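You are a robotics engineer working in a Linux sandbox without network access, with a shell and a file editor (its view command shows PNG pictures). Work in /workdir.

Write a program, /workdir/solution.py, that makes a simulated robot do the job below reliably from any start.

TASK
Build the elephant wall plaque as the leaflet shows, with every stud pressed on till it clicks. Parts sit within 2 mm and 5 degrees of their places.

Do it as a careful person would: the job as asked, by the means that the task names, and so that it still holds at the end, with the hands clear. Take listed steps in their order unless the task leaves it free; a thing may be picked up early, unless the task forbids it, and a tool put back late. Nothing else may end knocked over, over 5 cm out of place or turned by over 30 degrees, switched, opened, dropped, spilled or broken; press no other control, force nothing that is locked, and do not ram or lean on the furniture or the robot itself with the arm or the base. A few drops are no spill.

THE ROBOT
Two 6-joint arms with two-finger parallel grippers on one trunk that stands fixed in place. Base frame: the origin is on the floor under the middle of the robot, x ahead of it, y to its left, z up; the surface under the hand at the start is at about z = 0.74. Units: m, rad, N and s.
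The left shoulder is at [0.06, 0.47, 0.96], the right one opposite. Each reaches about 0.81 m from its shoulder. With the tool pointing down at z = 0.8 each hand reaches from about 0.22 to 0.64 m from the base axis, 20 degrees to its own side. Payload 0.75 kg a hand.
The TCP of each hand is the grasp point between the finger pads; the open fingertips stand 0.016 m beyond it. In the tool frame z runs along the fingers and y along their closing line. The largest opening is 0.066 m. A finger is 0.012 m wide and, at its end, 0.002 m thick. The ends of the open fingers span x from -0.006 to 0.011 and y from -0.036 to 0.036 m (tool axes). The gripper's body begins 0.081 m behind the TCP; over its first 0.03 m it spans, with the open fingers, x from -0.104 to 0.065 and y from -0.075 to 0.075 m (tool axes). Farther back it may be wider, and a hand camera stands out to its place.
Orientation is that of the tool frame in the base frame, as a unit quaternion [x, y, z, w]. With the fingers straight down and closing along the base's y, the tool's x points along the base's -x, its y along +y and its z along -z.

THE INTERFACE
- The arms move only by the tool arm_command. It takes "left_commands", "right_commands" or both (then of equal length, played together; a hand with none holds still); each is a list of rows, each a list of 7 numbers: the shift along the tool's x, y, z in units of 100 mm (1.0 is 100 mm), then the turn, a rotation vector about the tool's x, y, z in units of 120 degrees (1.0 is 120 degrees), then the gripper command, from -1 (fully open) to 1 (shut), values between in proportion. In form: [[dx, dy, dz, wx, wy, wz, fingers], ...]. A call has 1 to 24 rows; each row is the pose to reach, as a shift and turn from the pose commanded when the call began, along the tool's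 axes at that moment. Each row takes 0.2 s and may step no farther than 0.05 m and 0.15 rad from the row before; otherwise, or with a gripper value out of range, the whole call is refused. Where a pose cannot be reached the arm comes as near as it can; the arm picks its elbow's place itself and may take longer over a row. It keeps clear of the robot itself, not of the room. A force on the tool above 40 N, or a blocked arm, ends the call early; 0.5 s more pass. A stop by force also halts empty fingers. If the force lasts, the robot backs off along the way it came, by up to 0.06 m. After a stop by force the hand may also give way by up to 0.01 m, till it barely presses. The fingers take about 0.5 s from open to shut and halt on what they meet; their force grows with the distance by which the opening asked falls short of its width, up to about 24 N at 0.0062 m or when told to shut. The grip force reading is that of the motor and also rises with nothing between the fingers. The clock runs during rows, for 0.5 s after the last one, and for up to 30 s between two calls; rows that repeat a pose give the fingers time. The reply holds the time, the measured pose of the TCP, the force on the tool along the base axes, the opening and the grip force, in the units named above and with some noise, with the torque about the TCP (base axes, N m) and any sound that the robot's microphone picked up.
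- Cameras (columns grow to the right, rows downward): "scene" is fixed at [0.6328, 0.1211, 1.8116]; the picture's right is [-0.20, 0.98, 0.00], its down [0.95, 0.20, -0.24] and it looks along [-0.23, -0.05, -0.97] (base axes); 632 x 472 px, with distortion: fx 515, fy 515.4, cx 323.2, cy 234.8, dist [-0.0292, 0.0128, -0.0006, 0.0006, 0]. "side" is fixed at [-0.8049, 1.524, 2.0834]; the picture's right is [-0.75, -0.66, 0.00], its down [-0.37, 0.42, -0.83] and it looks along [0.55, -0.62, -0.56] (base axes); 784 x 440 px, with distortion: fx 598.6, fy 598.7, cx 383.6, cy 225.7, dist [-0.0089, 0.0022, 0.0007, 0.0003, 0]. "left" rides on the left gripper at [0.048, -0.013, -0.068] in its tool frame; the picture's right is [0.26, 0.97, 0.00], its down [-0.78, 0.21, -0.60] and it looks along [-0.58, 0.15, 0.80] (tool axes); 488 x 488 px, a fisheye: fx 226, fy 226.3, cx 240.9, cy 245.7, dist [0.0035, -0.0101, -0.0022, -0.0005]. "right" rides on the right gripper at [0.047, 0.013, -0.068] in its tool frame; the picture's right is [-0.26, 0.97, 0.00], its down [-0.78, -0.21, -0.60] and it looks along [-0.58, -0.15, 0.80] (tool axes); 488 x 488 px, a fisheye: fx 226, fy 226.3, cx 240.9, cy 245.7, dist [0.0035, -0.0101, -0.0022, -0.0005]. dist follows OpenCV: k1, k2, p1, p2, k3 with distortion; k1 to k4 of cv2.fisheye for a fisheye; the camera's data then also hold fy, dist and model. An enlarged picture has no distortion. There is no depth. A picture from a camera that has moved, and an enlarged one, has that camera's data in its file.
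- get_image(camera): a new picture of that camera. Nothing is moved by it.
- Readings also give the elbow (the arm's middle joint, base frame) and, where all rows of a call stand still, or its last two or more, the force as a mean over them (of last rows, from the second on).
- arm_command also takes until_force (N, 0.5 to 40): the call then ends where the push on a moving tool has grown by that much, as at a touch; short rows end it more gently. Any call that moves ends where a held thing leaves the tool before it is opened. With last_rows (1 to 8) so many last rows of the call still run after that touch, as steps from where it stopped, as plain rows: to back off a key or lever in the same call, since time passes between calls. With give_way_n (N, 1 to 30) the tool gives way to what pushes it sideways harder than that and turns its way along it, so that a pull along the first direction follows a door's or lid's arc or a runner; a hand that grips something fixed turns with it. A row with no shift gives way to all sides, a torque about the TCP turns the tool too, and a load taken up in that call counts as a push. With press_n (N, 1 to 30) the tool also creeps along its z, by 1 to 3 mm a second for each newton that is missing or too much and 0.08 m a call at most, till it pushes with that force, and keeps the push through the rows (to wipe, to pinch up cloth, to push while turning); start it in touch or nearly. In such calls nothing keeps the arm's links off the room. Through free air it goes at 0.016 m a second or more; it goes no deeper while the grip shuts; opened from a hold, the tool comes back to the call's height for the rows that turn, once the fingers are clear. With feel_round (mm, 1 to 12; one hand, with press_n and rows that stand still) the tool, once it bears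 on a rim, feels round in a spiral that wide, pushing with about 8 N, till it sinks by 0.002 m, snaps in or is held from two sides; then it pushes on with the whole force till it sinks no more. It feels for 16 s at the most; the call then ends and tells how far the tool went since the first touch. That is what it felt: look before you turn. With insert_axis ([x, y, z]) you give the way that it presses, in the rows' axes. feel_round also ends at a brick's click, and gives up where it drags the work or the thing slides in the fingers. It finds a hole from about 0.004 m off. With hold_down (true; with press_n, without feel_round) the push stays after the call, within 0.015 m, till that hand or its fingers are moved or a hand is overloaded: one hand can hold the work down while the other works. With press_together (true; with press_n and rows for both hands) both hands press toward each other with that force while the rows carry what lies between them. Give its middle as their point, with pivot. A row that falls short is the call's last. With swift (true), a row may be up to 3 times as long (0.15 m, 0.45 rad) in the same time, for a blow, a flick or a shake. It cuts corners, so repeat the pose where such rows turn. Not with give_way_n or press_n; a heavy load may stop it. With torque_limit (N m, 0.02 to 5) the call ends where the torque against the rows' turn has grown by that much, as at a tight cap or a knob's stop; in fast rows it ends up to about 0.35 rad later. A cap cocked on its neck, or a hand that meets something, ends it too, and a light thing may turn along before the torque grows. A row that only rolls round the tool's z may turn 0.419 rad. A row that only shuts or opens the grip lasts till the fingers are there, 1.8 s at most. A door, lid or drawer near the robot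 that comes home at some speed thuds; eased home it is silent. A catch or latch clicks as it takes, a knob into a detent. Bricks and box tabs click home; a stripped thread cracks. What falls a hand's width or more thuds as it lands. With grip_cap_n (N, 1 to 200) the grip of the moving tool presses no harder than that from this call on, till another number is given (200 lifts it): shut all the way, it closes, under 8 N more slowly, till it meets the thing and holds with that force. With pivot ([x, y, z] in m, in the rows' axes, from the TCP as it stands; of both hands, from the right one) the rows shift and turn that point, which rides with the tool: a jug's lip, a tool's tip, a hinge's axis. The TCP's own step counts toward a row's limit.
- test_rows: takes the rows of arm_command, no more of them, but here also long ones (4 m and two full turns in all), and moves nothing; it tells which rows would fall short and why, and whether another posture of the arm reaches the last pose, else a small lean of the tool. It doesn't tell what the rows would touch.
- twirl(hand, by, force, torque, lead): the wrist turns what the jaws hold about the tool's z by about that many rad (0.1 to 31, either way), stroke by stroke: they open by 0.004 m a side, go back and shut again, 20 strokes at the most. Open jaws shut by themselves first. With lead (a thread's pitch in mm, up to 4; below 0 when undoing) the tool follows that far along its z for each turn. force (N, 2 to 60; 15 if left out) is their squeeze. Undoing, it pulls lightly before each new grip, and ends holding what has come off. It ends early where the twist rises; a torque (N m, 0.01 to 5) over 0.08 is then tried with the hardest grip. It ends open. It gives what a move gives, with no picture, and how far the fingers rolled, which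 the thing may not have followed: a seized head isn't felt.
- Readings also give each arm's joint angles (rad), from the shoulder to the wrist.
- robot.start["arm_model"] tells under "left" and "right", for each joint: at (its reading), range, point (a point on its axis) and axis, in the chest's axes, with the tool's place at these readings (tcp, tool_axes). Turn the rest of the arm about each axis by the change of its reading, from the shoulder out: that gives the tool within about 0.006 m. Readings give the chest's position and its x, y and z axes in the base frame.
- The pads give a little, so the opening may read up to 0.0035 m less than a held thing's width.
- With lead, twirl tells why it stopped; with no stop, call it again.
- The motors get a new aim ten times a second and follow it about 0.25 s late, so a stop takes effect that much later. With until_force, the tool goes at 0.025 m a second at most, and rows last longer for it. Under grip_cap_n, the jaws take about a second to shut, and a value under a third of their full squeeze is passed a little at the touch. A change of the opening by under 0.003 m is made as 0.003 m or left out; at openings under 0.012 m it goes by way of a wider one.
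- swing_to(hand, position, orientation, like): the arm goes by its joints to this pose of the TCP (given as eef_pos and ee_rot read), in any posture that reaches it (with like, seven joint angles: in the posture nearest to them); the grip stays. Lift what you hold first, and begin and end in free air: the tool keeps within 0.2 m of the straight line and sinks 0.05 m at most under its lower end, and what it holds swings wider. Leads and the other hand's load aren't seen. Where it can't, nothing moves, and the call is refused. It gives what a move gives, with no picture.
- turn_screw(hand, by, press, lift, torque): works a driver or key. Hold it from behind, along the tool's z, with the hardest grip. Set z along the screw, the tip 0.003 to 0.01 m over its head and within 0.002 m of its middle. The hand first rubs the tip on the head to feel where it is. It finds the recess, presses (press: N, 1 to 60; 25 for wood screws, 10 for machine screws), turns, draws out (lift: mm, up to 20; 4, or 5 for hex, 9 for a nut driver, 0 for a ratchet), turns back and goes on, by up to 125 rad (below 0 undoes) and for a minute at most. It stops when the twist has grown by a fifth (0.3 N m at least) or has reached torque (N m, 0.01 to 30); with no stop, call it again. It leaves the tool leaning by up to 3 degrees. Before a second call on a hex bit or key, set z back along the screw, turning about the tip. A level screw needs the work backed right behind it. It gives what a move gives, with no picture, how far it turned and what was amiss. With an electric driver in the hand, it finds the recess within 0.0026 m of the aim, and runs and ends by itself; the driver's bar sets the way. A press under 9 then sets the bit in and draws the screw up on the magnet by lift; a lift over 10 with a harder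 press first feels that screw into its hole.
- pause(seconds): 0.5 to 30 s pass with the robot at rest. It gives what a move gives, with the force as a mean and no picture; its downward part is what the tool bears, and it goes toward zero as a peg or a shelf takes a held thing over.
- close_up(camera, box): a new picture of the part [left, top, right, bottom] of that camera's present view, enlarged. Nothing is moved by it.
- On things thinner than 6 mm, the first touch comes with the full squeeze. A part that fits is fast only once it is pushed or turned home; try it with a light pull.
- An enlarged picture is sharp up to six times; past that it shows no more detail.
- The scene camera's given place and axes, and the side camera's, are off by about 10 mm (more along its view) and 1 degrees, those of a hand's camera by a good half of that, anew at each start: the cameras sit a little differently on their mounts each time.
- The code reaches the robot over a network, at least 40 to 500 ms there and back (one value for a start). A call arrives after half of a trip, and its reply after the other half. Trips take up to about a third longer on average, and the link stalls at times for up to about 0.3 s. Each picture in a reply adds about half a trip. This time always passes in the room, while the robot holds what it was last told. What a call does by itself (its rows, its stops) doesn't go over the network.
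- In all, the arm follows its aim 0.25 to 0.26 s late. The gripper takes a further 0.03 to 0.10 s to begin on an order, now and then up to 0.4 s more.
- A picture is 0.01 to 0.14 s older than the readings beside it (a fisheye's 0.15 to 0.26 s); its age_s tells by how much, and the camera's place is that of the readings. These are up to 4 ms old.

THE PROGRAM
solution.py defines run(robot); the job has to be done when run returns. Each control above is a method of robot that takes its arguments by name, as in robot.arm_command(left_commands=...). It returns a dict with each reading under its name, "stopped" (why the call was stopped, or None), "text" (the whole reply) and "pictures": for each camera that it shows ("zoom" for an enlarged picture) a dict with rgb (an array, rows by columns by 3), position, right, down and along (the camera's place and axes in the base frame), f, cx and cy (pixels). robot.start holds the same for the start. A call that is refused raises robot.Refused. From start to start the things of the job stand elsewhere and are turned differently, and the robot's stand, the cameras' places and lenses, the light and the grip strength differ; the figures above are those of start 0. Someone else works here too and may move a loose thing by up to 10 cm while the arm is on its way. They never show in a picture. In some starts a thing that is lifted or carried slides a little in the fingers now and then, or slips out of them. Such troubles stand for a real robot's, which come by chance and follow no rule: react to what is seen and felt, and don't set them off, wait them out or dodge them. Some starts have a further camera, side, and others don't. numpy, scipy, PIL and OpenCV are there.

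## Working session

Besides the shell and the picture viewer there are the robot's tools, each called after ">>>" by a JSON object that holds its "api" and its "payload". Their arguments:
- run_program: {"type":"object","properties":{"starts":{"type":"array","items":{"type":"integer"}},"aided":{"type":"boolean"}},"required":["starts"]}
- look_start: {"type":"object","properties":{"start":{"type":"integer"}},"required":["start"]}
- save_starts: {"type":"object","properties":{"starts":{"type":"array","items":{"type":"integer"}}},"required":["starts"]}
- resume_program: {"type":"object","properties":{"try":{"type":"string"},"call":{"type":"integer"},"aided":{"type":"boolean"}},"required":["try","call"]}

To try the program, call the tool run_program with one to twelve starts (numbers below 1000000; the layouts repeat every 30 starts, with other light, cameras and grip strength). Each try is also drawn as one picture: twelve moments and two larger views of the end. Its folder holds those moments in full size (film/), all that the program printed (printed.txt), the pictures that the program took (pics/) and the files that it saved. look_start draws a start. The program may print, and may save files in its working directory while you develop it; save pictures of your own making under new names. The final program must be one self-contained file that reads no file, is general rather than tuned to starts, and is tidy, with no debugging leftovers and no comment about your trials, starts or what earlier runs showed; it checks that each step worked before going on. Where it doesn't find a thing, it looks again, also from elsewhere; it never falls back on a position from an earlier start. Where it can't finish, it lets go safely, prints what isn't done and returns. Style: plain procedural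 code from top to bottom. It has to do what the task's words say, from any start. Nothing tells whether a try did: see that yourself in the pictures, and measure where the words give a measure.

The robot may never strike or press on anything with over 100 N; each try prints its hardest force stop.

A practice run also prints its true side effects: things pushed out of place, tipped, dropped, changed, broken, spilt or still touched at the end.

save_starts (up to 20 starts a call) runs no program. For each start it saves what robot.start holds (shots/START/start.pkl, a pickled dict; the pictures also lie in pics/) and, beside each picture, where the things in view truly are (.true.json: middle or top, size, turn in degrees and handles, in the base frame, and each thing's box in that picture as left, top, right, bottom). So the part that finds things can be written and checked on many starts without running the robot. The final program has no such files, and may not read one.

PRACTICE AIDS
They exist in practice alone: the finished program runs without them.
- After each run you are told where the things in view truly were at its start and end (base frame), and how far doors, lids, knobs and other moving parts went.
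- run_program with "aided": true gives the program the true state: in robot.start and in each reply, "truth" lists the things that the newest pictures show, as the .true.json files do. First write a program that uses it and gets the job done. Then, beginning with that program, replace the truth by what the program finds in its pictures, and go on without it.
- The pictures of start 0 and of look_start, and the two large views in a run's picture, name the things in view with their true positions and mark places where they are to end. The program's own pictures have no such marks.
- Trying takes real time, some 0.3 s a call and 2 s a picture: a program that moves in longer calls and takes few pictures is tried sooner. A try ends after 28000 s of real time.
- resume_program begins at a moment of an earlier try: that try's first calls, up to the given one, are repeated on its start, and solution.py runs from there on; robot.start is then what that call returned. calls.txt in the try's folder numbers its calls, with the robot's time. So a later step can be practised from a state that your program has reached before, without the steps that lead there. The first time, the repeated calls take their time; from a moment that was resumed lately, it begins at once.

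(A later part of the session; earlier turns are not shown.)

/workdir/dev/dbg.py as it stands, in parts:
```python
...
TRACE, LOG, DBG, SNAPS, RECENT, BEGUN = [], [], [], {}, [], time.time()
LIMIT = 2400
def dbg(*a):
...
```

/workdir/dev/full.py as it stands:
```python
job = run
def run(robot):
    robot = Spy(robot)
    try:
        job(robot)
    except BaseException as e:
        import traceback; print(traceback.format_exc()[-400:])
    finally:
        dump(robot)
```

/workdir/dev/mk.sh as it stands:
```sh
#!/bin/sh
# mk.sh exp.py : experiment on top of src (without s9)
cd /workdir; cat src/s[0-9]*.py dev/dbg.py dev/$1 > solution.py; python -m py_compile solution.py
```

```bash
cd /workdir; cat src/s2_vision.py src/s3_kin.py
```

```text
# ---------------------------------------------------------------- measuring in pictures

BLURS = 0.1 * 2 ** (np.arange(14) / 2)      # the blurs (mm) at which a model's profiles are kept
SPACINGS = 0.05 + 0.5 * BLURS               # the spacing of a profile's samples at each blur
HALF = 6                                    # a profile has this many samples to each side
WINDOW = np.hanning(2 * HALF + 5)[2:-2] / np.hanning(2 * HALF + 5)[2:-2].sum()


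def project(picture, points):
    """Pixels of points given in the camera's frame."""
    x, y, z = np.moveaxis(points, -1, 0)
    k = picture.get("dist")
    if picture.get("model") == "fisheye":
        r = np.hypot(x, y) + 1e-9
        t = np.arctan2(r, z)
        scale = t * (1 + k[0] * t ** 2 + k[1] * t ** 4 + k[2] * t ** 6 + k[3] * t ** 8) / r
        scale = np.where(t < 1.3, scale, 1e3)
    else:
        scale = 1 / np.maximum(z, 1e-3)
        if k is not None:
            r2 = np.minimum((x * x + y * y) * scale ** 2, 1.5)
            scale = scale * (1 + k[0] * r2 + k[1] * r2 ** 2)
    pixels = np.stack([x * scale * picture["f"] + picture["cx"],
                       y * scale * picture.get("fy", picture["f"]) + picture["cy"]], -1)
    return np.clip(pixels - 0.25 * (picture.get("model") == "fisheye"), -9999, 9999)


def within(picture, pixels, margin=2):
    height, width = picture["rgb"].shape[:2]
    inside = (pixels > margin).all(-1) & (pixels[..., 0] < width - 1 - margin) & (pixels[..., 1] < height - 1 - margin)
    if picture.get("model") == "fisheye":
        inside &= norm(pixels - [width / 2, height / 2], axis=-1) < 0.485 * width
    return inside


def sample(image, pixels):
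    return cv2.remap(image, pixels.astype(np.float32), None, cv2.INTER_CUBIC, borderMode=cv2.BORDER_REPLICATE)


def blurred(picture, blur):
    if blur not in picture:
        picture[blur] = cv2.GaussianBlur(picture["rgb"].astype(np.float32), (0, 0), blur)
    return picture[blur]


def prepare(model):
    """Paints a model and keeps, for sites along all its marks, the colour profile across the mark."""
    grain, low = model["grain"], model["line"].min(0) - 30
    width, height = np.ceil((np.ptp(model["line"], axis=0) + 60) / grain).astype(int)
    canvas = np.full((height, width, 3), model.get("around", model["colour"]), np.uint8)
    dots, lengthwise = model.get("dots", (np.zeros((0, 2)), np.zeros((0, 2))))
    for colour, shape, stroke in ([(model["colour"], model["line"], 0)] + model["marks"]
                                  + [(YELLOW, circle(dot, 1.0), 0) for dot in dots]):
        corners = [np.round((shape - low) / grain * 16).astype(np.int32)]
        if stroke:
            cv2.polylines(canvas, corners, True, colour, round(stroke / grain) - 1, cv2.LINE_8, 4)
        else:
            cv2.fillPoly(canvas, corners, colour, cv2.LINE_8, 4)
    sites, normals = [], []
    for colour, shape, stroke in model["marks"]:
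        points, across = walk(shape, model["step"])
        for side in ((-0.5, 0.5) if stroke > 1 else (0,)):
            sites.append(points + side * stroke * across)
            normals.append(across)
    sites, first = np.unique(np.vstack(sites), axis=0, return_index=True)
    normals = np.vstack([np.vstack(normals)[first], lengthwise, lengthwise])
    repeating = np.arange(len(normals)) >= len(sites)
    sites = np.vstack([sites, dots - lengthwise, dots + lengthwise])
    profiles, channels = [], []
    for blur, step in zip(BLURS, SPACINGS):
        while blur > 3 * grain:
            canvas, grain = cv2.pyrDown(canvas), 2 * grain
        offsets = np.arange(-HALF, HALF + 1) * step
        image = cv2.GaussianBlur(canvas, (0, 0), 0.95 * blur / grain)
        cuts = sample(image, (sites[:, None] + offsets[:, None] * normals[:, None] - low) / grain).astype(float)
        cuts -= np.einsum("nlc,l->nc", cuts, WINDOW)[:, None]
        channels.append(np.einsum("nlc,l->nc", cuts ** 2, WINDOW).argmax(1))
        profiles.append(cuts[np.arange(len(sites)), :, channels[-1]])
    model.update(sites=lifted(sites), normals=lifted(normals), repeating=repeating,
                 profiles=np.array(profiles), channels=np.array(channels))


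def match(model, picture, T, blur, reach):
    """Slides each site's profile along its normal.  T is the model's pose in the camera's frame."""
    sites, normals = model["sites"], model["normals"]
    pixels, size = pixel_sizes(picture, T, sites, normals)
    level = np.round(2 * np.log2(np.maximum(size, 1e-3) * np.hypot(blur, 1.0) / BLURS[0])).astype(int)
    aliased = model["repeating"] & ((reach > 4) | (level > 6))
    use = np.flatnonzero(within(picture, pixels, 5) & (level < len(BLURS)) & ~aliased)
    level = np.maximum(level[use], 0)
    template = model["profiles"][level, use]
    contrast = np.sqrt(template ** 2 @ WINDOW)
    keep = contrast > 4
    use, level, template, contrast = use[keep], level[keep], template[keep], contrast[keep]
    if len(use) < 8:
        return None
    sites, normals, step = sites[use], normals[use], SPACINGS[level]
    offsets = np.arange(-HALF - reach, HALF + reach + 1) * step[:, None]
    pixels = project(picture, carry(T, sites[:, None] + offsets[..., None] * normals[:, None]))
    cuts = sample(blurred(picture, blur), pixels)[np.arange(len(use)), :, model["channels"][level, use]]
    cuts = np.lib.stride_tricks.sliding_window_view(cuts, 2 * HALF + 1, axis=1)
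    spread = np.maximum(cuts ** 2 @ WINDOW - (cuts @ WINDOW) ** 2, 0) + (0.12 * contrast[:, None]) ** 2 + 1
    scores = np.einsum("nkl,nl->nk", cuts, template * WINDOW) / np.sqrt(spread) / contrast[:, None]
    scores *= within(picture, pixels[:, HALF:-HALF], 4)
    return {"use": use, "scores": scores, "step": step, "size": size[use], "slopes": slopes(T, sites, normals)}


def likeness(picture, colour):
    """How well each pixel has this hue, from 0 (grey, or another hue) to 1.  For black: how dark it is."""
    if colour not in picture:
        rgb = blurred(picture, 0.5) + 1
        if colour == BLACK:
            like = 1.25 - rgb.max(-1) / np.percentile(rgb.max(-1), 70) * 1.25
        else:
            hue = np.divide(colour, sum(colour))
            like = 1 - norm(rgb / rgb.sum(-1, keepdims=True) - hue, axis=-1) / norm(hue - 1 / 3)
        picture[colour] = np.clip(like, 0, 1).astype(np.float32)
    return picture[colour]


def match_outline(model, picture, T, blur, reach):
    """Seeks the edge of a thing's colour: at its top or at its foot, whichever the camera sees outermost."""
    eye, rims, normals = inv(T)[:3, 3], model["rims"], model["outward"]
    seen = (rims - eye) * eye[2] / (eye[2] - rims[..., 2:])
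    sites = rims[(seen * normals).sum(-1).argmax(0), np.arange(len(normals))]
    pixels, size = pixel_sizes(picture, T, sites, normals)
    use = np.flatnonzero(within(picture, pixels, 5) & (size < 5))
    if len(use) < 8:
        return None
    sites, normals, size = sites[use], normals[use], size[use]
    step = np.maximum(size, 0.15) * blur / 2
    offsets = np.arange(-3 - reach, 4 + reach) * step[:, None]
    pixels = project(picture, carry(T, sites[:, None] + offsets[..., None] * normals[:, None]))
    cuts = sample(likeness(picture, model["colour"]), pixels)
    fall = np.lib.stride_tricks.sliding_window_view(cuts, 7, axis=1) @ np.array([2, 3, 2, 0, -2, -3, -2]) / 7
    scores = np.tanh(3.5 * fall) * within(picture, pixels[:, 3:-3], 4)
    return {"use": use, "scores": scores, "step": step, "size": size, "slopes": slopes(T, sites, normals)}


def match_rings(model, picture, T, blur, reach):
    """Seeks a stud's rings as steps of any colour: its sides mirror what is round it."""
    sites, normals, eye = model["sites"], model["normals"], inv(T)[:3, 3]
    pixels, size = pixel_sizes(picture, T, sites, normals)
    facing = ((eye - sites) * normals).sum(1) / (eye[2] - sites[:, 2])
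    use = np.flatnonzero(within(picture, pixels, 5) & (size < 1) & (facing > np.where(sites[:, 2] < -5, 0.06, -0.7)))
    if len(use) < 8:
        return None
    sites, normals, step = sites[use], normals[use], size[use] * blur / 2
    offsets = np.arange(-3 - reach, 4 + reach) * step[:, None]
    pixels = project(picture, carry(T, sites[:, None] + offsets[..., None] * normals[:, None]))
    cuts = np.sqrt(np.maximum(sample(blurred(picture, blur), pixels), 0) + 8)
    fall = norm(np.lib.stride_tricks.sliding_window_view(cuts, 7, axis=1) @ np.array([1, 2, 2, 0, -2, -2, -1]) / 5, axis=-1)
    scores = fall / (fall + 0.06) * within(picture, pixels[:, 3:-3], 4)
    return {"use": use, "scores": scores, "step": step, "size": size[use], "slopes": slopes(T, sites, normals)}


def pixel_sizes(picture, T, sites, normals):
    """The sites' pixels, and how many mm along each normal a pixel spans."""
    pixels = project(picture, carry(T, sites))
    across = project(picture, carry(T, sites + 0.1 * normals)) - pixels
    along = project(picture, carry(T, sites + 0.1 * np.cross(normals, (0, 0, 1)))) - pixels
    return pixels, 0.1 * norm(along, axis=1) / (np.abs(across[:, 0] * along[:, 1] - across[:, 1] * along[:, 0]) + 1e-9)


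def slopes(T, sites, normals):
    """How far each site seems to move along its normal for a small twist of the model."""
    rays = sites - inv(T)[:3, 3]
    pull = normals.copy()
    pull[:, 2] = -(normals * rays).sum(1) / rays[:, 2]
    return np.c_[pull, np.cross(sites, pull)]


def peaks(found, nearness):
    """The offset (mm) and the score of each site's best match, near ones preferred."""
    scores = found["scores"]
    reach = scores.shape[1] // 2
    left, middle, right = scores[:, :-2], scores[:, 1:-1], scores[:, 2:]
    merit = np.where((middle >= left) & (middle >= right), middle, -1) - nearness * np.abs(np.arange(1 - reach, reach))
    rows, best = np.arange(len(scores)), merit.argmax(1)
    a, b, c = left[rows, best], middle[rows, best], right[rows, best]
    offset = best + 1 - reach + np.clip(0.5 * (a - c) / np.minimum(a - 2 * b + c, -1e-6), -0.5, 0.5)
    return offset * found["step"], np.where(merit[rows, best] > -1, b, 0)


def refine(model, pictures, T, stages, prior=None, matcher=match):
    """Fits a model's pose to a picture, or to a list of them.  A stage is (blur, reach).

    prior is (pose, the spread of each part of a twist from it).  The result has the pose T, the number
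    and share of the sites that agree with it, and its covariance."""
    pictures = pictures if isinstance(pictures, list) else [pictures]
    fit = {"T": T, "count": 0, "share": 0.0, "cov": np.eye(6) * 1e4}
    for blur, reach in stages:
        found = [f for f in (matcher(model, picture, inv(picture["pose"]) @ T, blur, reach) for picture in pictures) if f]
        if not found:
            return dict(fit, count=0, share=0.0)
        offset, score = np.hstack([peaks(f, 0.15 / reach) for f in found])
        unit = np.concatenate([np.maximum(f["size"] * np.hypot(blur, 1), 0.12) for f in found])
        rows, offset = np.vstack([f["slopes"] for f in found]) / unit[:, None], offset / unit
        trust = np.clip((score - 0.55) / 0.35, 0, 1)
        stiff = 1 / np.square(prior[1] if prior else (50, 50, 50, 0.3, 0.3, 0.3))
        home = untwist(inv(T) @ prior[0]) if prior else np.zeros(6)
        change = np.zeros(6)
        for scale in np.geomspace(0.4 * reach, 0.35, 8):
            weight = trust / (1 + ((offset - rows @ change) / scale) ** 2 / 2) ** 2
            normal = rows.T @ (rows * weight[:, None]) + np.diag(stiff)
            change = np.linalg.solve(normal, rows.T @ (weight * offset) + stiff * home)
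        T = T @ twist(change)
        good = (np.abs(offset - rows @ change) < 0.8) & (score > 0.7)
        fit = {"T": T, "count": int(good.sum()), "share": good.mean(), "cov": inv(normal)}
        fit["good"] = np.concatenate([f["use"] for f in found])[good]  #D
    return fit


def most(fits):
    return max(fits, key=lambda fit: fit["count"])


# ---------------------------------------------------------------- the arms' geometry

JOINTS = [0, 1, 3, 4, 5, 6]             # the third of the seven readings is no joint
DOWN = np.diag([-1.0, 1.0, -1.0])       # the tool pointing down, its camera toward the robot
TIP = np.array([1.5, 0, 16])            # midway between the fingers' ends, in the tool frame
WRIST = np.array([0, 0, -200])
STIFFNESS = np.array([43, 265, 227, 10.4, 37, 10.4]) * 1000     # of the joints, in N mm a radian
STRETCH = 592                           # the farthest the wrist goes from the shoulder


def read_chain(start, hand):
    """An arm's joints and tool as the robot tells them."""
    model = start["arm_model"][hand]
    chest = pose(np.array(start["chest axes"]).T, 1000 * np.array(start["chest position"]))
    axes = np.array(model["axis"])[JOINTS] @ chest[:3, :3].T
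    tool = pose(Rotation.from_matrix(np.array(model["tool_axes"]).T).as_matrix(), 1000 * np.array(model["tcp"]))
    return {"at": np.array(model["at"])[JOINTS], "range": np.array(model["range"])[JOINTS],
            "points": carry(chest, 1000 * np.array(model["point"])[JOINTS]),
            "axes": axes / norm(axes, axis=1)[:, None], "tool": chest @ tool}


def read_tool(reply, hand):
    return pose(Rotation.from_quat(reply[hand + "_ee_rot"]).as_matrix(), 1000 * np.array(reply[hand + "_eef_pos"]))


def read_camera(picture):
    axes = np.array([picture["right"], picture["down"], picture["along"]]).T
    return pose(Rotation.from_matrix(axes).as_matrix(), 1000 * np.array(picture["position"]))


def forward(chain, q):
    """The tool's pose at joint angles q, and the 6 x 6 Jacobian of its shift and turn."""
    T, points, axes = np.eye(4), np.zeros((6, 3)), np.zeros((6, 3))
    for k in range(6):
        points[k], axes[k] = carry(T, chain["points"][k]), T[:3, :3] @ chain["axes"][k]
        turn = cv2.Rodrigues(chain["axes"][k] * (q[k] - chain["at"][k]))[0]
        T = T @ pose(turn, chain["points"][k] - turn @ chain["points"][k])
    T = T @ chain["tool"]
    return T, np.vstack([np.cross(axes, T[:3, 3] - points).T, axes.T])


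def gap(T, goal):
    """The shift and the turn, both along the base's axes, that lead from T to goal."""
    return np.r_[goal[:3, 3] - T[:3, 3], Rotation.from_matrix(goal[:3, :3] @ T[:3, :3].T).as_rotvec()]


def solve(chain, goal, q):
    """The joint angles near q that bring the tool to goal."""
    for _ in range(20):
        T, jacobian = forward(chain, q)
        step = np.linalg.solve(jacobian.T @ jacobian + 1e-5 * np.eye(6), jacobian.T @ gap(T, goal))
        q = q + step / max(1, np.abs(step).max() / 0.3)
        if np.abs(step).max() < 1e-5:
            break
    return q


def stretch(chain, T):
    return norm(carry(T, WRIST) - chain["points"][1])


def drawn_in(chain, T, limit=STRETCH):
    """The pose, shifted level toward the shoulder if the wrist would be farther from it than limit."""
    out = carry(T, WRIST) - chain["points"][1]
    share = min(1, np.sqrt(max(limit ** 2 - out[2] ** 2, 1)) / norm(out[:2]))
    return flat(*(share - 1) * out[:2]) @ T


def posture(chain, goal):
    """The joint angles for a pose, elbow up and wrist bent down."""
    out = carry(goal, WRIST) - chain["points"][1]
    bearing, rise = np.arctan2(out[1], out[0]), np.arctan2(out[2], norm(out[:2]))
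    bend, sign = np.arccos(min(norm(out), 600) / 606), np.sign(chain["axes"][0, 2])
    shoulder, elbow = np.pi / 2 - rise - bend - 0.197, 2 * bend + 0.197
    roll = bearing - np.arctan2(-goal[0, 1], goal[1, 1])
    q = solve(chain, goal, np.array([sign * bearing, shoulder, elbow, 0, np.pi - shoulder - elbow, sign * roll]))
    return np.r_[q[:5], (q[5] + np.pi) % (2 * np.pi) - np.pi]


def line(chain, q, goal):
    """Joint angles along a straight line to goal.  The tool turns about the vertical, so its load stays level."""
    start, change = forward(chain, q)[0], posture(chain, goal) - q
    turn = goal[:3, :3] @ start[:3, :3].T
    spin = np.arctan2(turn[1, 0] - turn[0, 1], turn[0, 0] + turn[1, 1])
    spin += 2 * np.pi * np.round((np.sign(chain["axes"][0, 2]) * (change[0] - change[5]) - spin) / (2 * np.pi))
    lean = Rotation.from_matrix(flat(yaw=-spin)[:3, :3] @ turn).as_rotvec()
    shift = goal[:3, 3] - start[:3, 3]
    count = int(max(np.hypot(spin, norm(lean)) / 0.11, norm(shift) / 25)) + 1
    path = []
    for share in np.arange(1, count + 1) / count:
        rotation = flat(yaw=share * spin)[:3, :3] @ cv2.Rodrigues(share * lean)[0] @ start[:3, :3]
        q = solve(chain, drawn_in(chain, pose(rotation, start[:3, 3] + share * shift), STRETCH + 6), q)
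        path.append(q)
    return path


def leaning(place, yaw=0, lean=0):
    """The tool at a place, turned by yaw.  A lean above 0 points it outward and lowers the camera's side."""
    return flat(*place, yaw) @ twist(np.array([0, 0, 0, 0, -lean, 0])) @ pose(DOWN)
```

```bash
cd /workdir; cat src/s5_look.py src/s6_plan.py
```

```text
# ---------------------------------------------------------------- looking

FAR_MARKS = [(4, 8), (3, 8), (2, 8), (1.4, 8)]
NEAR_MARKS = [(1.4, 8), (1, 8), (0.6, 6), (0.6, 4)]
CLOSE_MARKS = [(2, 6), (1, 6), (1, 4)]
OUTLINE = [(3, 10), (2, 6), (1.4, 4)]
RINGS = [(5, 6), (3, 6), (2, 4), (1.5, 3)]


def shoot(robot, arm):
    """A picture from a hand's camera, with the joint angles and the camera's true pose."""
    picture = robot.get_image(camera=arm["hand"])["pictures"][arm["hand"]]
    picture["q"] = arm["q"] = solve(arm["told"], read_camera(picture) @ inv(arm["mount"]), arm["q"])
    picture["pose"] = tool(arm) @ arm["camera"]
    return picture


def zoom(robot, arm, points):
    """An enlarged picture of these points from a hand's camera."""
    pixels = project(arm["lens"], carry(inv(tool(arm) @ arm["camera"]), points))
    middle = np.clip((pixels.min(0) + pixels.max(0)) / 2, 60, 428)
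    half = np.clip(np.ptp(pixels, axis=0).max() / 2 + 10, 42, min(120, middle.min(), 487 - middle.max()))
    picture = robot.close_up(camera=arm["hand"], box=np.r_[middle - half, middle + half].astype(int).tolist())
    picture = picture["pictures"]["zoom"]
    told = forward(arm["told"], arm["q"])[0] @ arm["mount"]
    picture["pose"] = tool(arm) @ arm["camera"] @ inv(told) @ read_camera(picture)
    return picture


def overhead(picture, centre, radius, step):
    """A square of level ground round centre: its points, their pixels and which of them the picture shows."""
    span = np.arange(-radius, radius + step, step)
    points = lifted(np.stack(np.meshgrid(span, span), -1)) + centre
    pixels = project(picture, carry(inv(picture["pose"]), points))
    return points, pixels, within(picture, pixels)


def summits(scores, least, count):
    """The rows and columns of the highest local maxima."""
    found = np.argwhere((scores >= cv2.dilate(scores, np.ones((13, 13)))) & (scores > least))
    return [tuple(at) for at in sorted(found, key=lambda at: -scores[tuple(at)])[:count]]


def seek_plaque(picture, height):
    """The plaque's pose as told by its two teal flowers and its border, or None."""
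    points, pixels, shown = overhead(picture, (420, 0, height), 500, 2.0)
    teal = cv2.blur(sample(likeness(picture, TEAL), pixels) * shown, (13, 13))
    flowers = [points[at] for at in summits(teal, 0.08, 6)]
    fits = []
    for one in flowers:
        for other in flowers:
            if abs(norm(one - other) - np.hypot(236, 148)) < 35:
                T = flat(*(one + other) / 2, np.arctan2(*(one - other)[1::-1]) - np.arctan2(74, 118))
                fits.append(refine(KIT["plaque"], picture, T, FAR_MARKS + NEAR_MARKS[1:], (T, (20, 20, 20, 0.05, 0.05, 0.1))))
    best = max(fits, key=lambda fit: fit["count"], default=None)
    dbg("seek plaque", [f["count"] for f in fits])  #D
    return flat(*best["T"][:3, 3], yaw_of(best["T"])) if best and best["count"] > 250 else None


def find_plaque(robot):
    """Looks for the plaque with the hands parked, and then from several places above the table."""
    for arm in ARMS.values():
        park(robot, arm)
    height = 753 if WORK["plaque"] is None else WORK["plaque"][2, 3]
    for hand, place, yaw in (("left", (380, 180, 960), -1.4), ("right", (360, -60, 960), 1.4), ("left", (340, 60, 980), 0),
                             ("left", (400, 320, 960), -1.4), ("right", (380, -240, 960), 1.4)):
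        take_turn(robot, ARMS[hand])
        move(robot, ARMS[hand], raised(tool(ARMS[hand]), max(0, 900 - tool(ARMS[hand])[2, 3])), leaning(place, yaw))
        found = seek_plaque(shoot(robot, ARMS[hand]), height)
        if found is not None:
            return found
    raise RuntimeError("the plaque isn't to be seen")


def fit_arm(arm, views, tips):
    """Fits the joints' offsets, the camera's mount and the stand's place to views of the plaque and fingertips."""
    def corrected(x):
        stand = WORK["plaque"] @ twist(x[12:]) @ inv(WORK["plaque"])
        told = arm["told"]
        return dict(told, at=told["at"] - x[:6], points=carry(stand, told["points"]), tool=stand @ told["tool"],
                    axes=told["axes"] @ stand[:3, :3].T), arm["mount"] @ twist(x[6:12])

    def misses(x):
        chain, camera = corrected(x)
        found = [weight @ untwist(inv(forward(chain, q)[0] @ camera @ T) @ WORK["plaque"]) for q, T, weight in views]
        if tips is not None:
            found.append((carry(camera, tips) - TIP)[1:] / 0.1)
        return np.concatenate(found + [x / spread])

    spread = np.r_[[0.05] * 6, [6] * 3, [0.012] * 3, 20, 20, 12, 0.008, 0.008, 0.08]
    result = least_squares(misses, np.zeros(18), x_scale=spread, loss="soft_l1")
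    arm["true"], arm["camera"] = corrected(result.x)
    arm["x"] = result.x  #D
    return np.abs(result.fun[:6 * len(views)]).reshape(-1, 6).max(1)


def view_plaque(arm, picture):
    """A view for fit_arm: the joint angles, the plaque in the camera's frame and the weight of that."""
    picture["pose"] = forward(arm["true"], picture["q"])[0] @ arm["camera"]
    fit = refine(KIT["plaque"], picture, WORK["plaque"], FAR_MARKS + NEAR_MARKS[1:])
    weight = inv(np.linalg.cholesky(4 * fit["cov"] + np.diag(np.repeat([0.3, 0.001], 3) ** 2)))
    return fit["count"], (picture["q"], inv(picture["pose"]) @ fit["T"], weight)


def view_tips(arm, pictures):
    """Where the point between the open fingertips lies in the camera's frame."""
    sites = np.array([[x, side * (arm["width"] / 2 + 0.14), 0] for side in (1, -1) for x in np.linspace(-2, 5, 12)])
    model = {"colour": BLACK, "rims": sites[None], "outward": -np.sign(sites) * [0, 1, 0]}
    T, found = pose(DOWN @ np.diag([-1, -1, 1]), TIP), []
    for picture in pictures:
        fit = refine(model, dict(picture, pose=arm["camera"]), T, OUTLINE, (T, (0.01, 3, 3, 1e-4, 1e-4, 1e-4)), match_outline)
        if fit["share"] > 0.8:
            found.append(carry(inv(arm["camera"]), fit["T"][:3, 3]))
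    return np.median(found, axis=0) if len(found) > 2 else None


def calibrate(robot, arm):
    """Looks at the plaque from a round of poses and learns where the hand truly is."""
    take_turn(robot, arm)
    for attempt in range(3):
        middle, side = WORK["plaque"][:3, 3], np.sign(arm["told"]["points"][1, 1])
        bearing = np.arctan2(*(middle - arm["told"]["points"][1])[1::-1])
        pictures, views = [], []
        for out, across, height, roll, lean in ((-70, 0, 190, 0, 0), (-20, 70, 120, -70, 0), (0, 30, 110, -155, -20),
                                                (-90, 20, 130, -20, 10), (-20, -30, 100, 10, 20), (-20, -70, 110, 70, 0),
                                                (20, -10, 120, 150, -25), (0, 0, 95, 30, -10)):
            place = middle + carry(flat(yaw=bearing), (out, side * across, height))
            goal = drawn_in(arm["true"], leaning(place, bearing + side * np.radians(roll), np.radians(lean)), 570)
            travel(robot, arm, flat(x=min(0, middle[0] + 10 - goal[0, 3])) @ goal)
            pictures.append(shoot(robot, arm))
            count, view = view_plaque(arm, pictures[-1])
            if count > 250:
                views.append(view)
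                fit_arm(arm, views, None)
        seen = [view_plaque(arm, picture) for picture in pictures]
        WORK["plaque"] = WORK["plaque"] @ flat(yaw=np.pi)
        turned = [view_plaque(arm, picture) for picture in pictures]
        dbg("flip", sum(count for count, _ in seen), sum(count for count, _ in turned))  #D
        if sum(count for count, _ in turned) > sum(count for count, _ in seen):
            seen = turned
        else:
            WORK["plaque"] = WORK["plaque"] @ flat(yaw=np.pi)
        views = [view for count, view in seen if count > 250]
        if len(views) > 3:
            views = [view for view, miss in zip(views, fit_arm(arm, views, None)) if miss < 3]
        if len(views) >= 6 - attempt:
            fit_arm(arm, views, view_tips(arm, pictures))
            dbg("calibrate", arm["hand"], len(views), np.degrees(arm["x"][:6]).round(1), arm["x"][6:9].round(1), arm["x"][12:15].round(1))  #D
            return
        WORK["plaque"] = find_plaque(robot)
        take_turn(robot, arm)
    raise RuntimeError(f"the {arm['hand']} hand's camera can't make out the plaque")


def watch_plaque(picture, spread=4.0):
    """Measures the plaque anew, within about spread of where it was.  Says whether enough of it is seen."""
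    old = WORK["plaque"]
    prior = (old, np.array([1, 1, 0.4, 0.001, 0.001, 0.008]) * spread)
    fit = most(refine(KIT["plaque"], picture, old, stages, prior) for stages in (NEAR_MARKS[2:], FAR_MARKS + NEAR_MARKS[1:]))
    dbg("plaque", fit["count"], "%.2f" % fit["share"], deg(inv(old) @ fit["T"]), "sd", np.sqrt(np.diag(fit["cov"]))[:3])  #D
    picture["fit"] = ("plaque", fit)  #D
    if fit["count"] > 120:
        WORK["plaque"] = fit["T"]
    return fit["count"] > 120


def stencil(model, yaw, step):
    """Weights that sum a thing's own ground and take off a band round it, and its inlay if it has one."""
    half = int(norm(model["edge"], axis=1).max() / step) + 7
    inside = np.zeros((2 * half + 1, 2 * half + 1), np.uint8)
    corners = carry(flat(yaw=yaw), lifted(model["edge"]))[:, :2] / step + half
    cv2.fillPoly(inside, [np.round(16 * corners).astype(np.int32)], 1, shift=4)
    band = cv2.dilate(inside, np.ones((3, 3)), iterations=5) - cv2.dilate(inside, np.ones((3, 3)), iterations=2)
    if not model.get("inlay"):
        return inside / inside.sum() - band / band.sum()
    disc = cv2.circle(np.zeros_like(inside), (half, half), int(model["inlay"] / step), 1, -1)
    return (inside - disc) / (inside - disc).sum() - 0.6 * band / band.sum() - 0.4 * disc / disc.sum()


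def hints(picture, kind, centre, radius):
    """Places within radius of centre that look like this kind of thing: a score and the likeliest poses."""
    model = KIT[kind]
    points, pixels, shown = overhead(picture, (*centre[:2], WORK["plaque"][2, 3] + 1), radius + 50, 1.5)
    like = sample(likeness(picture, model["colour"]), pixels) * shown
    yaws = np.radians(np.arange(0, 360, 10)) if "marks" in model else [0]
    scores = np.array([cv2.filter2D(like, -1, stencil(model, yaw, 1.5)) for yaw in yaws])
    best = scores.max(0) * (norm(points[..., :2] - centre[:2], axis=-1) < radius)
    return [(best[at], [flat(*points[at], yaws[k]) for k in np.argsort(-scores[:, at[0], at[1]])[:4]])
            for at in summits(best, 0.25 if "marks" in model else 0.12, 8 if "marks" in model else 14)]


def seek(picture, kinds, centre, radius):
    """The things of these kinds that a picture shows lying flat within radius of centre."""
    found = []
    for kind in kinds:
        for score, poses in hints(picture, kind, centre, radius):
            fit = most(refine(KIT[kind], picture, T, OUTLINE, (T, (8, 8, 4, 0.005, 0.005, 0.2)), match_outline) for T in poses)
            share = fit["count"] / len(KIT[kind]["outward"])
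            if share > 0.65 and abs(fit["T"][2, 3] - poses[0][2, 3]) < 16:
                found.append({"kind": kind, "T": fit["T"], "merit": share * np.sqrt(score)})
    return found


def outline_of(thing):
    return carry(thing["T"], lifted(KIT[thing["kind"]]["edge"]))


def covers(thing, point, margin=0):
    return cv2.pointPolygonTest(outline_of(thing)[:, :2].astype(np.float32), tuple(map(float, point[:2])), True) > -margin


def fitted():
    return [{"kind": kind, "T": WORK["plaque"] @ place, "merit": 9} for kind, place in WORK["fitted"]]


def distinct(things):
    """Of things that would overlap, keeps the likeliest.  A part counts for more than a stud, a black stud least."""
    kept, rank = fitted(), {"black stud": 0.5, "yellow stud": 1, "mirror stud": 1}
    for thing in sorted(things, key=lambda thing: -thing["merit"] * rank.get(thing["kind"], 1.5)):
        inner = 0.7 * outline_of(thing)[::4] + 0.3 * thing["T"][:3, 3]
        if not any(np.mean([covers(other, point) for point in inner]) > 0.3 for other in kept):
            kept.append(thing)
    return kept[len(WORK["fitted"]):]


def search(robot, arm, kinds, centre, radius):
    """Adds what the hand sees of these kinds to the loose things.  Studs are too small to tell unless enlarged."""
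    picture = shoot(robot, arm)
    studs = [kind for kind in kinds if "radius" in KIT[kind]]
    WORK["loose"] = distinct(WORK["loose"] + seek(picture, [kind for kind in kinds if kind not in studs], centre, radius))
    specks = sorted((hint for kind in studs for hint in hints(picture, kind, centre, radius)), key=lambda hint: -hint[0])
    specks = [poses[0][:3, 3] for score, poses in specks]
    for _ in range(5):
        specks = [p for p in specks if not any(covers(thing, p, 6) for thing in WORK["loose"] + fitted())]
        if not specks or not any(lacking(kind) for kind in studs):
            break
        near = np.array([p for p in specks if norm(p - specks[0]) < 100])
        middle = near[0] + np.clip((near.min(0) + near.max(0)) / 2 - near[0], -40, 40)
        closer = zoom(robot, arm, middle + lifted(circle((0, 0), 70)))
        WORK["loose"] = distinct(WORK["loose"] + seek(closer, studs, middle, 80))
        specks = [p for p in specks if norm(p - middle) > 60]


def lacking(kind):
    """Whether fewer things of this kind are known than the job needs."""
    known = [thing["kind"] for thing in WORK["loose"] + fitted()]
    return known.count(kind) < [step[0] for step in STEPS].count(kind)


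def survey(robot, arm, strips, x=420):
    """Looks over strips of the table on an arm's side of the plaque for the things that aren't known."""
    side = np.sign(arm["told"]["points"][1, 1])
    for strip in strips:
        kinds = [kind for kind in KIT if lacking(kind)]
        if kinds:
            take_turn(robot, arm)
            place = (x, WORK["plaque"][1, 3] + side * strip, WORK["plaque"][2, 3] + 190)
            travel(robot, arm, drawn_in(arm["true"], leaning(place, -side * 1.5)))
            search(robot, arm, kinds, tool(arm)[:3, 3], 380)
            dbg("survey", arm["hand"], strip, " ".join("%s%.2f" % (t["kind"][:3], t["merit"]) for t in WORK["loose"]))  #D


def measure(robot, arm, picture, kind, T, spread):
    """Fits a thing near the pose T in a picture and then in enlargements.  Returns its pose, or None."""
    model = KIT[kind]
    prior = (T, np.r_[spread[:5], 1e-4] if "radius" in model else spread)
    fit = refine(model, picture, T, OUTLINE, prior, match_outline)
    rims = carry(fit["T"] if fit["share"] > 0.4 else T, model["rims"].reshape(-1, 3))
    pixels = project(picture, carry(inv(picture["pose"]), rims))
    aside = norm(pixels - 243, axis=1)
    rims, pixels = (points[aside < max(165, aside.min() + 50)] for points in (rims, pixels))
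    along = pixels[:, np.ptp(pixels, axis=0).argmax()]
    halves = along > (along.min() + along.max()) / 2
    zooms = [zoom(robot, arm, points) for points in ([rims[halves], rims[~halves]] if np.ptp(along) > 200 else [rims])]
    fit = most(refine(model, zooms, start, [(6, 8), (3, 6), (2, 4)], prior, match_outline) for start in (T, fit["T"]))
    dbg("measure", kind, "outline", fit["count"], "%.2f" % fit["share"], deg(inv(T) @ fit["T"]))  #D
    if "marks" in model:
        fit = most(refine(model, zooms, start, CLOSE_MARKS, prior) for start in (T, fit["T"]))
    else:
        fit = refine(model, zooms, fit["T"], RINGS, prior, match_rings)
        for spot in np.vstack([circle((0, 0), radius, max(1, 6 * radius)) for radius in range(5)]):
            if fit["share"] < 0.8:
                fit = most([fit, refine(model, zooms, T @ flat(*spot), RINGS, prior, match_rings)])
    DBG[-1] += " lines %d %.2f %s" % (fit["count"], fit["share"], deg(inv(T) @ fit["T"]))  #D
    for z in zooms: z["fit"] = (kind, dict(fit, good=fit.get("good", []) if len(zooms) == 1 else []))  #D
    sure = fit["share"] > (0.35 if "marks" in model else 0.55) and fit["count"] > 0.25 * len(model["sites"])
    return fit["T"] if sure else None


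# ---------------------------------------------------------------- choosing a hand and a grip

LEANS = np.radians([-25, -17, -9, 0, 9, 17, 24, 30])


def pinches(model):
    """Pairs of opposite sides to close on: the middle, the closing line's angle, the width and how unsure the hold is."""
    if "radius" in model:
        return [(np.zeros(2), angle, 2 * model["radius"], 0) for angle in np.radians(np.arange(0, 360, 15))]
    (edge, outward), found = walk(model["edge"], 1.0), {}
    outward = np.roll(outward, 1, 0) + outward + np.roll(outward, -1, 0)
    outward /= norm(outward, axis=1)[:, None]
    spans = edge[None] - edge[:, None]
    widths = norm(spans, axis=-1) + 1e-9
    square = np.minimum((spans * outward[None]).sum(-1), -(spans * outward[:, None]).sum(-1)) / widths
    for i, j in np.argwhere((square > 0.975) & (widths > 12) & (widths < 60)):
        middle, angle, half = (edge[i] + edge[j]) / 2, np.arctan2(*spans[i, j][::-1]), widths[i, j] / 2
        along, across = carry(inv(flat(*middle, 0, angle)), lifted(edge))[:, :2].T
        if np.abs(along[(np.abs(across) < 8) & (np.abs(along) < half + 10)]).max() < half + 1:
            touching = [((np.abs(along - side) < 0.7) & (np.abs(across) < 5)).sum() for side in (half, -half)]
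            unsure = sum(3 / min(count, 8) for count in touching) - 0.75 + 60 * (1 - square[i, j])
            key = (round(angle / 0.3), *np.round(middle / 8))
            if key not in found or unsure < found[key][3]:
                found[key] = (middle, angle, 2 * half, unsure)
    return list(found.values())


def grasps(kind):
    """The tool's poses in a thing's frame, with their widths and costs.

    The fingertips stay above its foot, and near its holes, where a rubbing pin can't tip it."""
    model = KIT[kind]
    if "grasps" not in model:
        found = []
        for middle, angle, width, unsure in pinches(model):
            lever = (middle - model["holes"].mean(0)) @ [np.sin(angle), -np.cos(angle)]
            for lean in LEANS:
                T = leaning((0, 0, 0), angle - np.pi / 2, lean)
                tip = np.r_[middle + 2.5 * T[:2, 2], 2.3 + 6.5 * abs(np.sin(lean)) - model["thick"]]
                cost = (lean / (0.27 if lean > 0 else 0.5)) ** 2 + (lever / 14) ** 2 + unsure + max(0, width - 54) / 4
                found.append((pose(T[:3, :3], tip - T[:3, :3] @ TIP), width, cost))
        model["grasps"] = [np.array(column) for column in zip(*found)]
    return model["grasps"]


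def obstacles(but):
    """Points on the upper edges of all that stands on the table, except one thing."""
    pins = [lifted(circle((x, y), 3, 6), z) for x, y, height in PINS.values() for z in np.arange(height, 0, -7)]
    plaque = carry(WORK["plaque"], np.vstack(pins + [lifted(walk(KIT["plaque"]["line"], 5)[0])]))
    return np.vstack([plaque] + [outline_of(thing)[::2] for thing in WORK["loose"] + fitted() if thing is not but])


def elbow_room(poses, widths, points):
    """For each pose of the tool, how far a finger could move outward before the hand touched one of the points."""
    points = points[norm(points - poses[:, :3, 3].mean(0), axis=1) < 190]
    x, y, z = np.einsum("nji,nmj->inm", poses[:, :3, :3], points[None] - poses[:, None, :3, 3])
    up, half = TIP[2] - z, widths[:, None] / 2
    beside = (up > -0.8) & (x > -8.5 - 0.15 * up) & (x < 11 + 0.32 * up) & (np.abs(y) > half - 1)
    room = np.where(beside, np.abs(y) - half - 1.5 - 0.4 * up, 30)
    struck = ((z < -74) & (x > -110) & (x < 70) & (np.abs(y) < 80)) | ((z < -52) & (x > 15) & (x < 80) & (np.abs(y) < 50))
    return np.where(struck, -1, room).min(1, initial=30)


def reach_costs(arm, poses, weight):
    """How hard each pose is for an arm: far out, near a joint's limit, or with the hand's bulk past the work."""
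    out = poses[:, :3, :3] @ WRIST + poses[:, :3, 3] - arm["true"]["points"][1]
    length = np.maximum(norm(out, axis=1), norm(out + [0, 0, 55], axis=1))
    bearing = np.arctan2(out[:, 1], out[:, 0])
    slope = np.arctan2(out[:, 2], norm(out[:, :2], axis=1)) - np.arccos(np.minimum(length, 600) / 606)
    forearm = np.c_[np.cos(bearing) * np.cos(slope), np.sin(bearing) * np.cos(slope), np.sin(slope)]
    x, y, z = np.einsum("nji,nj->in", poses[:, :3, :3], forearm)
    bulk = np.einsum("nij,mj->nmi", poses[:, :3, :3], lifted(box(-104, -45, 65, 45), -81)) + poses[:, None, :3, 3]
    far = np.maximum(carry(WORK["plaque"], lifted(KIT["plaque"]["line"]))[:, 0].max() - 25, poses[:, 0, 3] + 10)
    past = (bulk[..., 0] - 0.3 * (bulk[..., 2] - WORK["plaque"][2, 3])).max(1) - far
    cost = weight * (np.maximum(length - 490, 0) / 46) ** 2 + (np.maximum(past, 0) / 15) ** 2
    return np.where((length < STRETCH) & (np.abs(np.arctan2(y, -x)) < 2.8) & (z < 0.92), cost, np.inf)


def grasp_costs(arm, kind, T, points, weight):
    """The cost of each grasp of a thing that lies at T."""
    poses, widths, _ = grasps(kind)
    costs = reach_costs(arm, T @ poses, weight)
    near = np.isfinite(costs)
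    if near.any():
        room = elbow_room(T @ poses[near], widths[near], points)
        costs[near] += np.where(room > 2.5, (np.maximum(10 - room, 0) / 3) ** 2, np.inf)
    return costs


def resting_places(kind, points):
    """Poses on the plaque, or on its first layer of parts, where a thing can be laid down for another grip."""
    model, places = KIT[kind], []
    heights = np.full((400, 400), -9, np.float32)
    for shape, place in [(KIT["plaque"]["line"], flat())] + [(KIT[other]["edge"], at) for other, at in WORK["fitted"]]:
        cv2.fillPoly(heights, [np.round(carry(place, lifted(shape))[:, :2]).astype(np.int32) + 200], place[2, 3])
    for x, y, z in sorted(carry(inv(WORK["plaque"]), points).tolist(), key=lambda point: point[2]):
        if z > heights[tuple(np.clip([round(y) + 200, round(x) + 200], 0, 399))] + 2:
            cv2.circle(heights, (round(x) + 200, round(y) + 200), 1, z, -1)
    middle = model["edge"].mean(0)
    ground = lifted(np.vstack([(model["edge"][::2] - middle) * share + middle for share in (1, 0.7, 0.35)]))
    for level in (0, THICK):
        free = cv2.distanceTransform((heights < level + 1).astype(np.uint8), cv2.DIST_L2, 3)
        firm = cv2.erode((heights > level - 1).astype(np.uint8), np.ones((5, 5)))
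        for x in np.linspace(-132, 132, 19):
            for y in np.linspace(-88, 88, 13):
                for yaw in np.radians(np.arange(0, 360, 30) if "marks" in model else [0]):
                    place = flat(x, y, level + model["thick"], yaw)
                    spots = tuple(np.clip(carry(place, ground)[:, 1::-1].T + 200, 0, 399).astype(int))
                    borne = firm[spots] > 0
                    if (borne.mean() > (0.5 if "marks" in model else 0.97) and free[spots].min() > 7
                            and norm(ground[borne, :2].mean(0) - middle) < 4):
                        places.append(place)
    return places


def turns_of(kind, place):
    """The poses that are as good as this one: a stud may be turned any way."""
    return [place @ flat(yaw=yaw) for yaw in np.radians([0] if "marks" in KIT[kind] else np.arange(0, 360, 15))]


def cheapest_end(arm, kind, place, points, weight):
    """For each grasp, the least cost of holding a thing at a place on the plaque."""
    costs = grasp_costs(arm, kind, WORK["plaque"] @ place, points, weight)
    if "radius" in KIT[kind]:
        costs = np.tile(costs.reshape(-1, len(LEANS)).min(0), len(costs) // len(LEANS))
    return costs


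def plan(thing, place):
    """The best first leg of a thing's way: cost, arm, grasp, and the place on the plaque where that leg ends."""
    kind, points = thing["kind"], obstacles(thing)
    own = grasps(kind)[2]
    take = {hand: own + grasp_costs(arm, kind, thing["T"], points, 0.3) + FAILED.get((kind, hand), 0)
            for hand, arm in ARMS.items()}
    give = {hand: cheapest_end(arm, kind, place, points, 1) for hand, arm in ARMS.items()}
    options = [(take[hand] + give[hand], hand, place) for hand in ARMS]
    if min(costs.min() for costs, _, _ in options) > 5:
        rests = resting_places(kind, points)
        rests.sort(key=lambda rest: max(norm((WORK["plaque"] @ rest)[:3, 3] - arm["true"]["points"][1]) for arm in ARMS.values()))
        for rest in rests[:60] + rests[60::len(rests) // 40 + 1]:
            there = {hand: cheapest_end(arm, kind, rest, points, 0.3) for hand, arm in ARMS.items()}
            second = min((own + there[hand] + give[hand]).min() for hand in ARMS)
            options += [(take[hand] + there[hand] + second + 3, hand, rest) for hand in ARMS]
    costs, hand, end = min(options, key=lambda option: option[0].min())
    return costs.min(), ARMS[hand], costs.argmin(), end
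```

```bash
cd /workdir; sed -i 's/^LIMIT = 2400/LIMIT = 6000/' dev/dbg.py; sh dev/mk.sh full.py; wc solution.py; rm -rf /tmp/src_023; cp -r src /tmp/src_023
```

```text
 1604 10562 82445 solution.py
```

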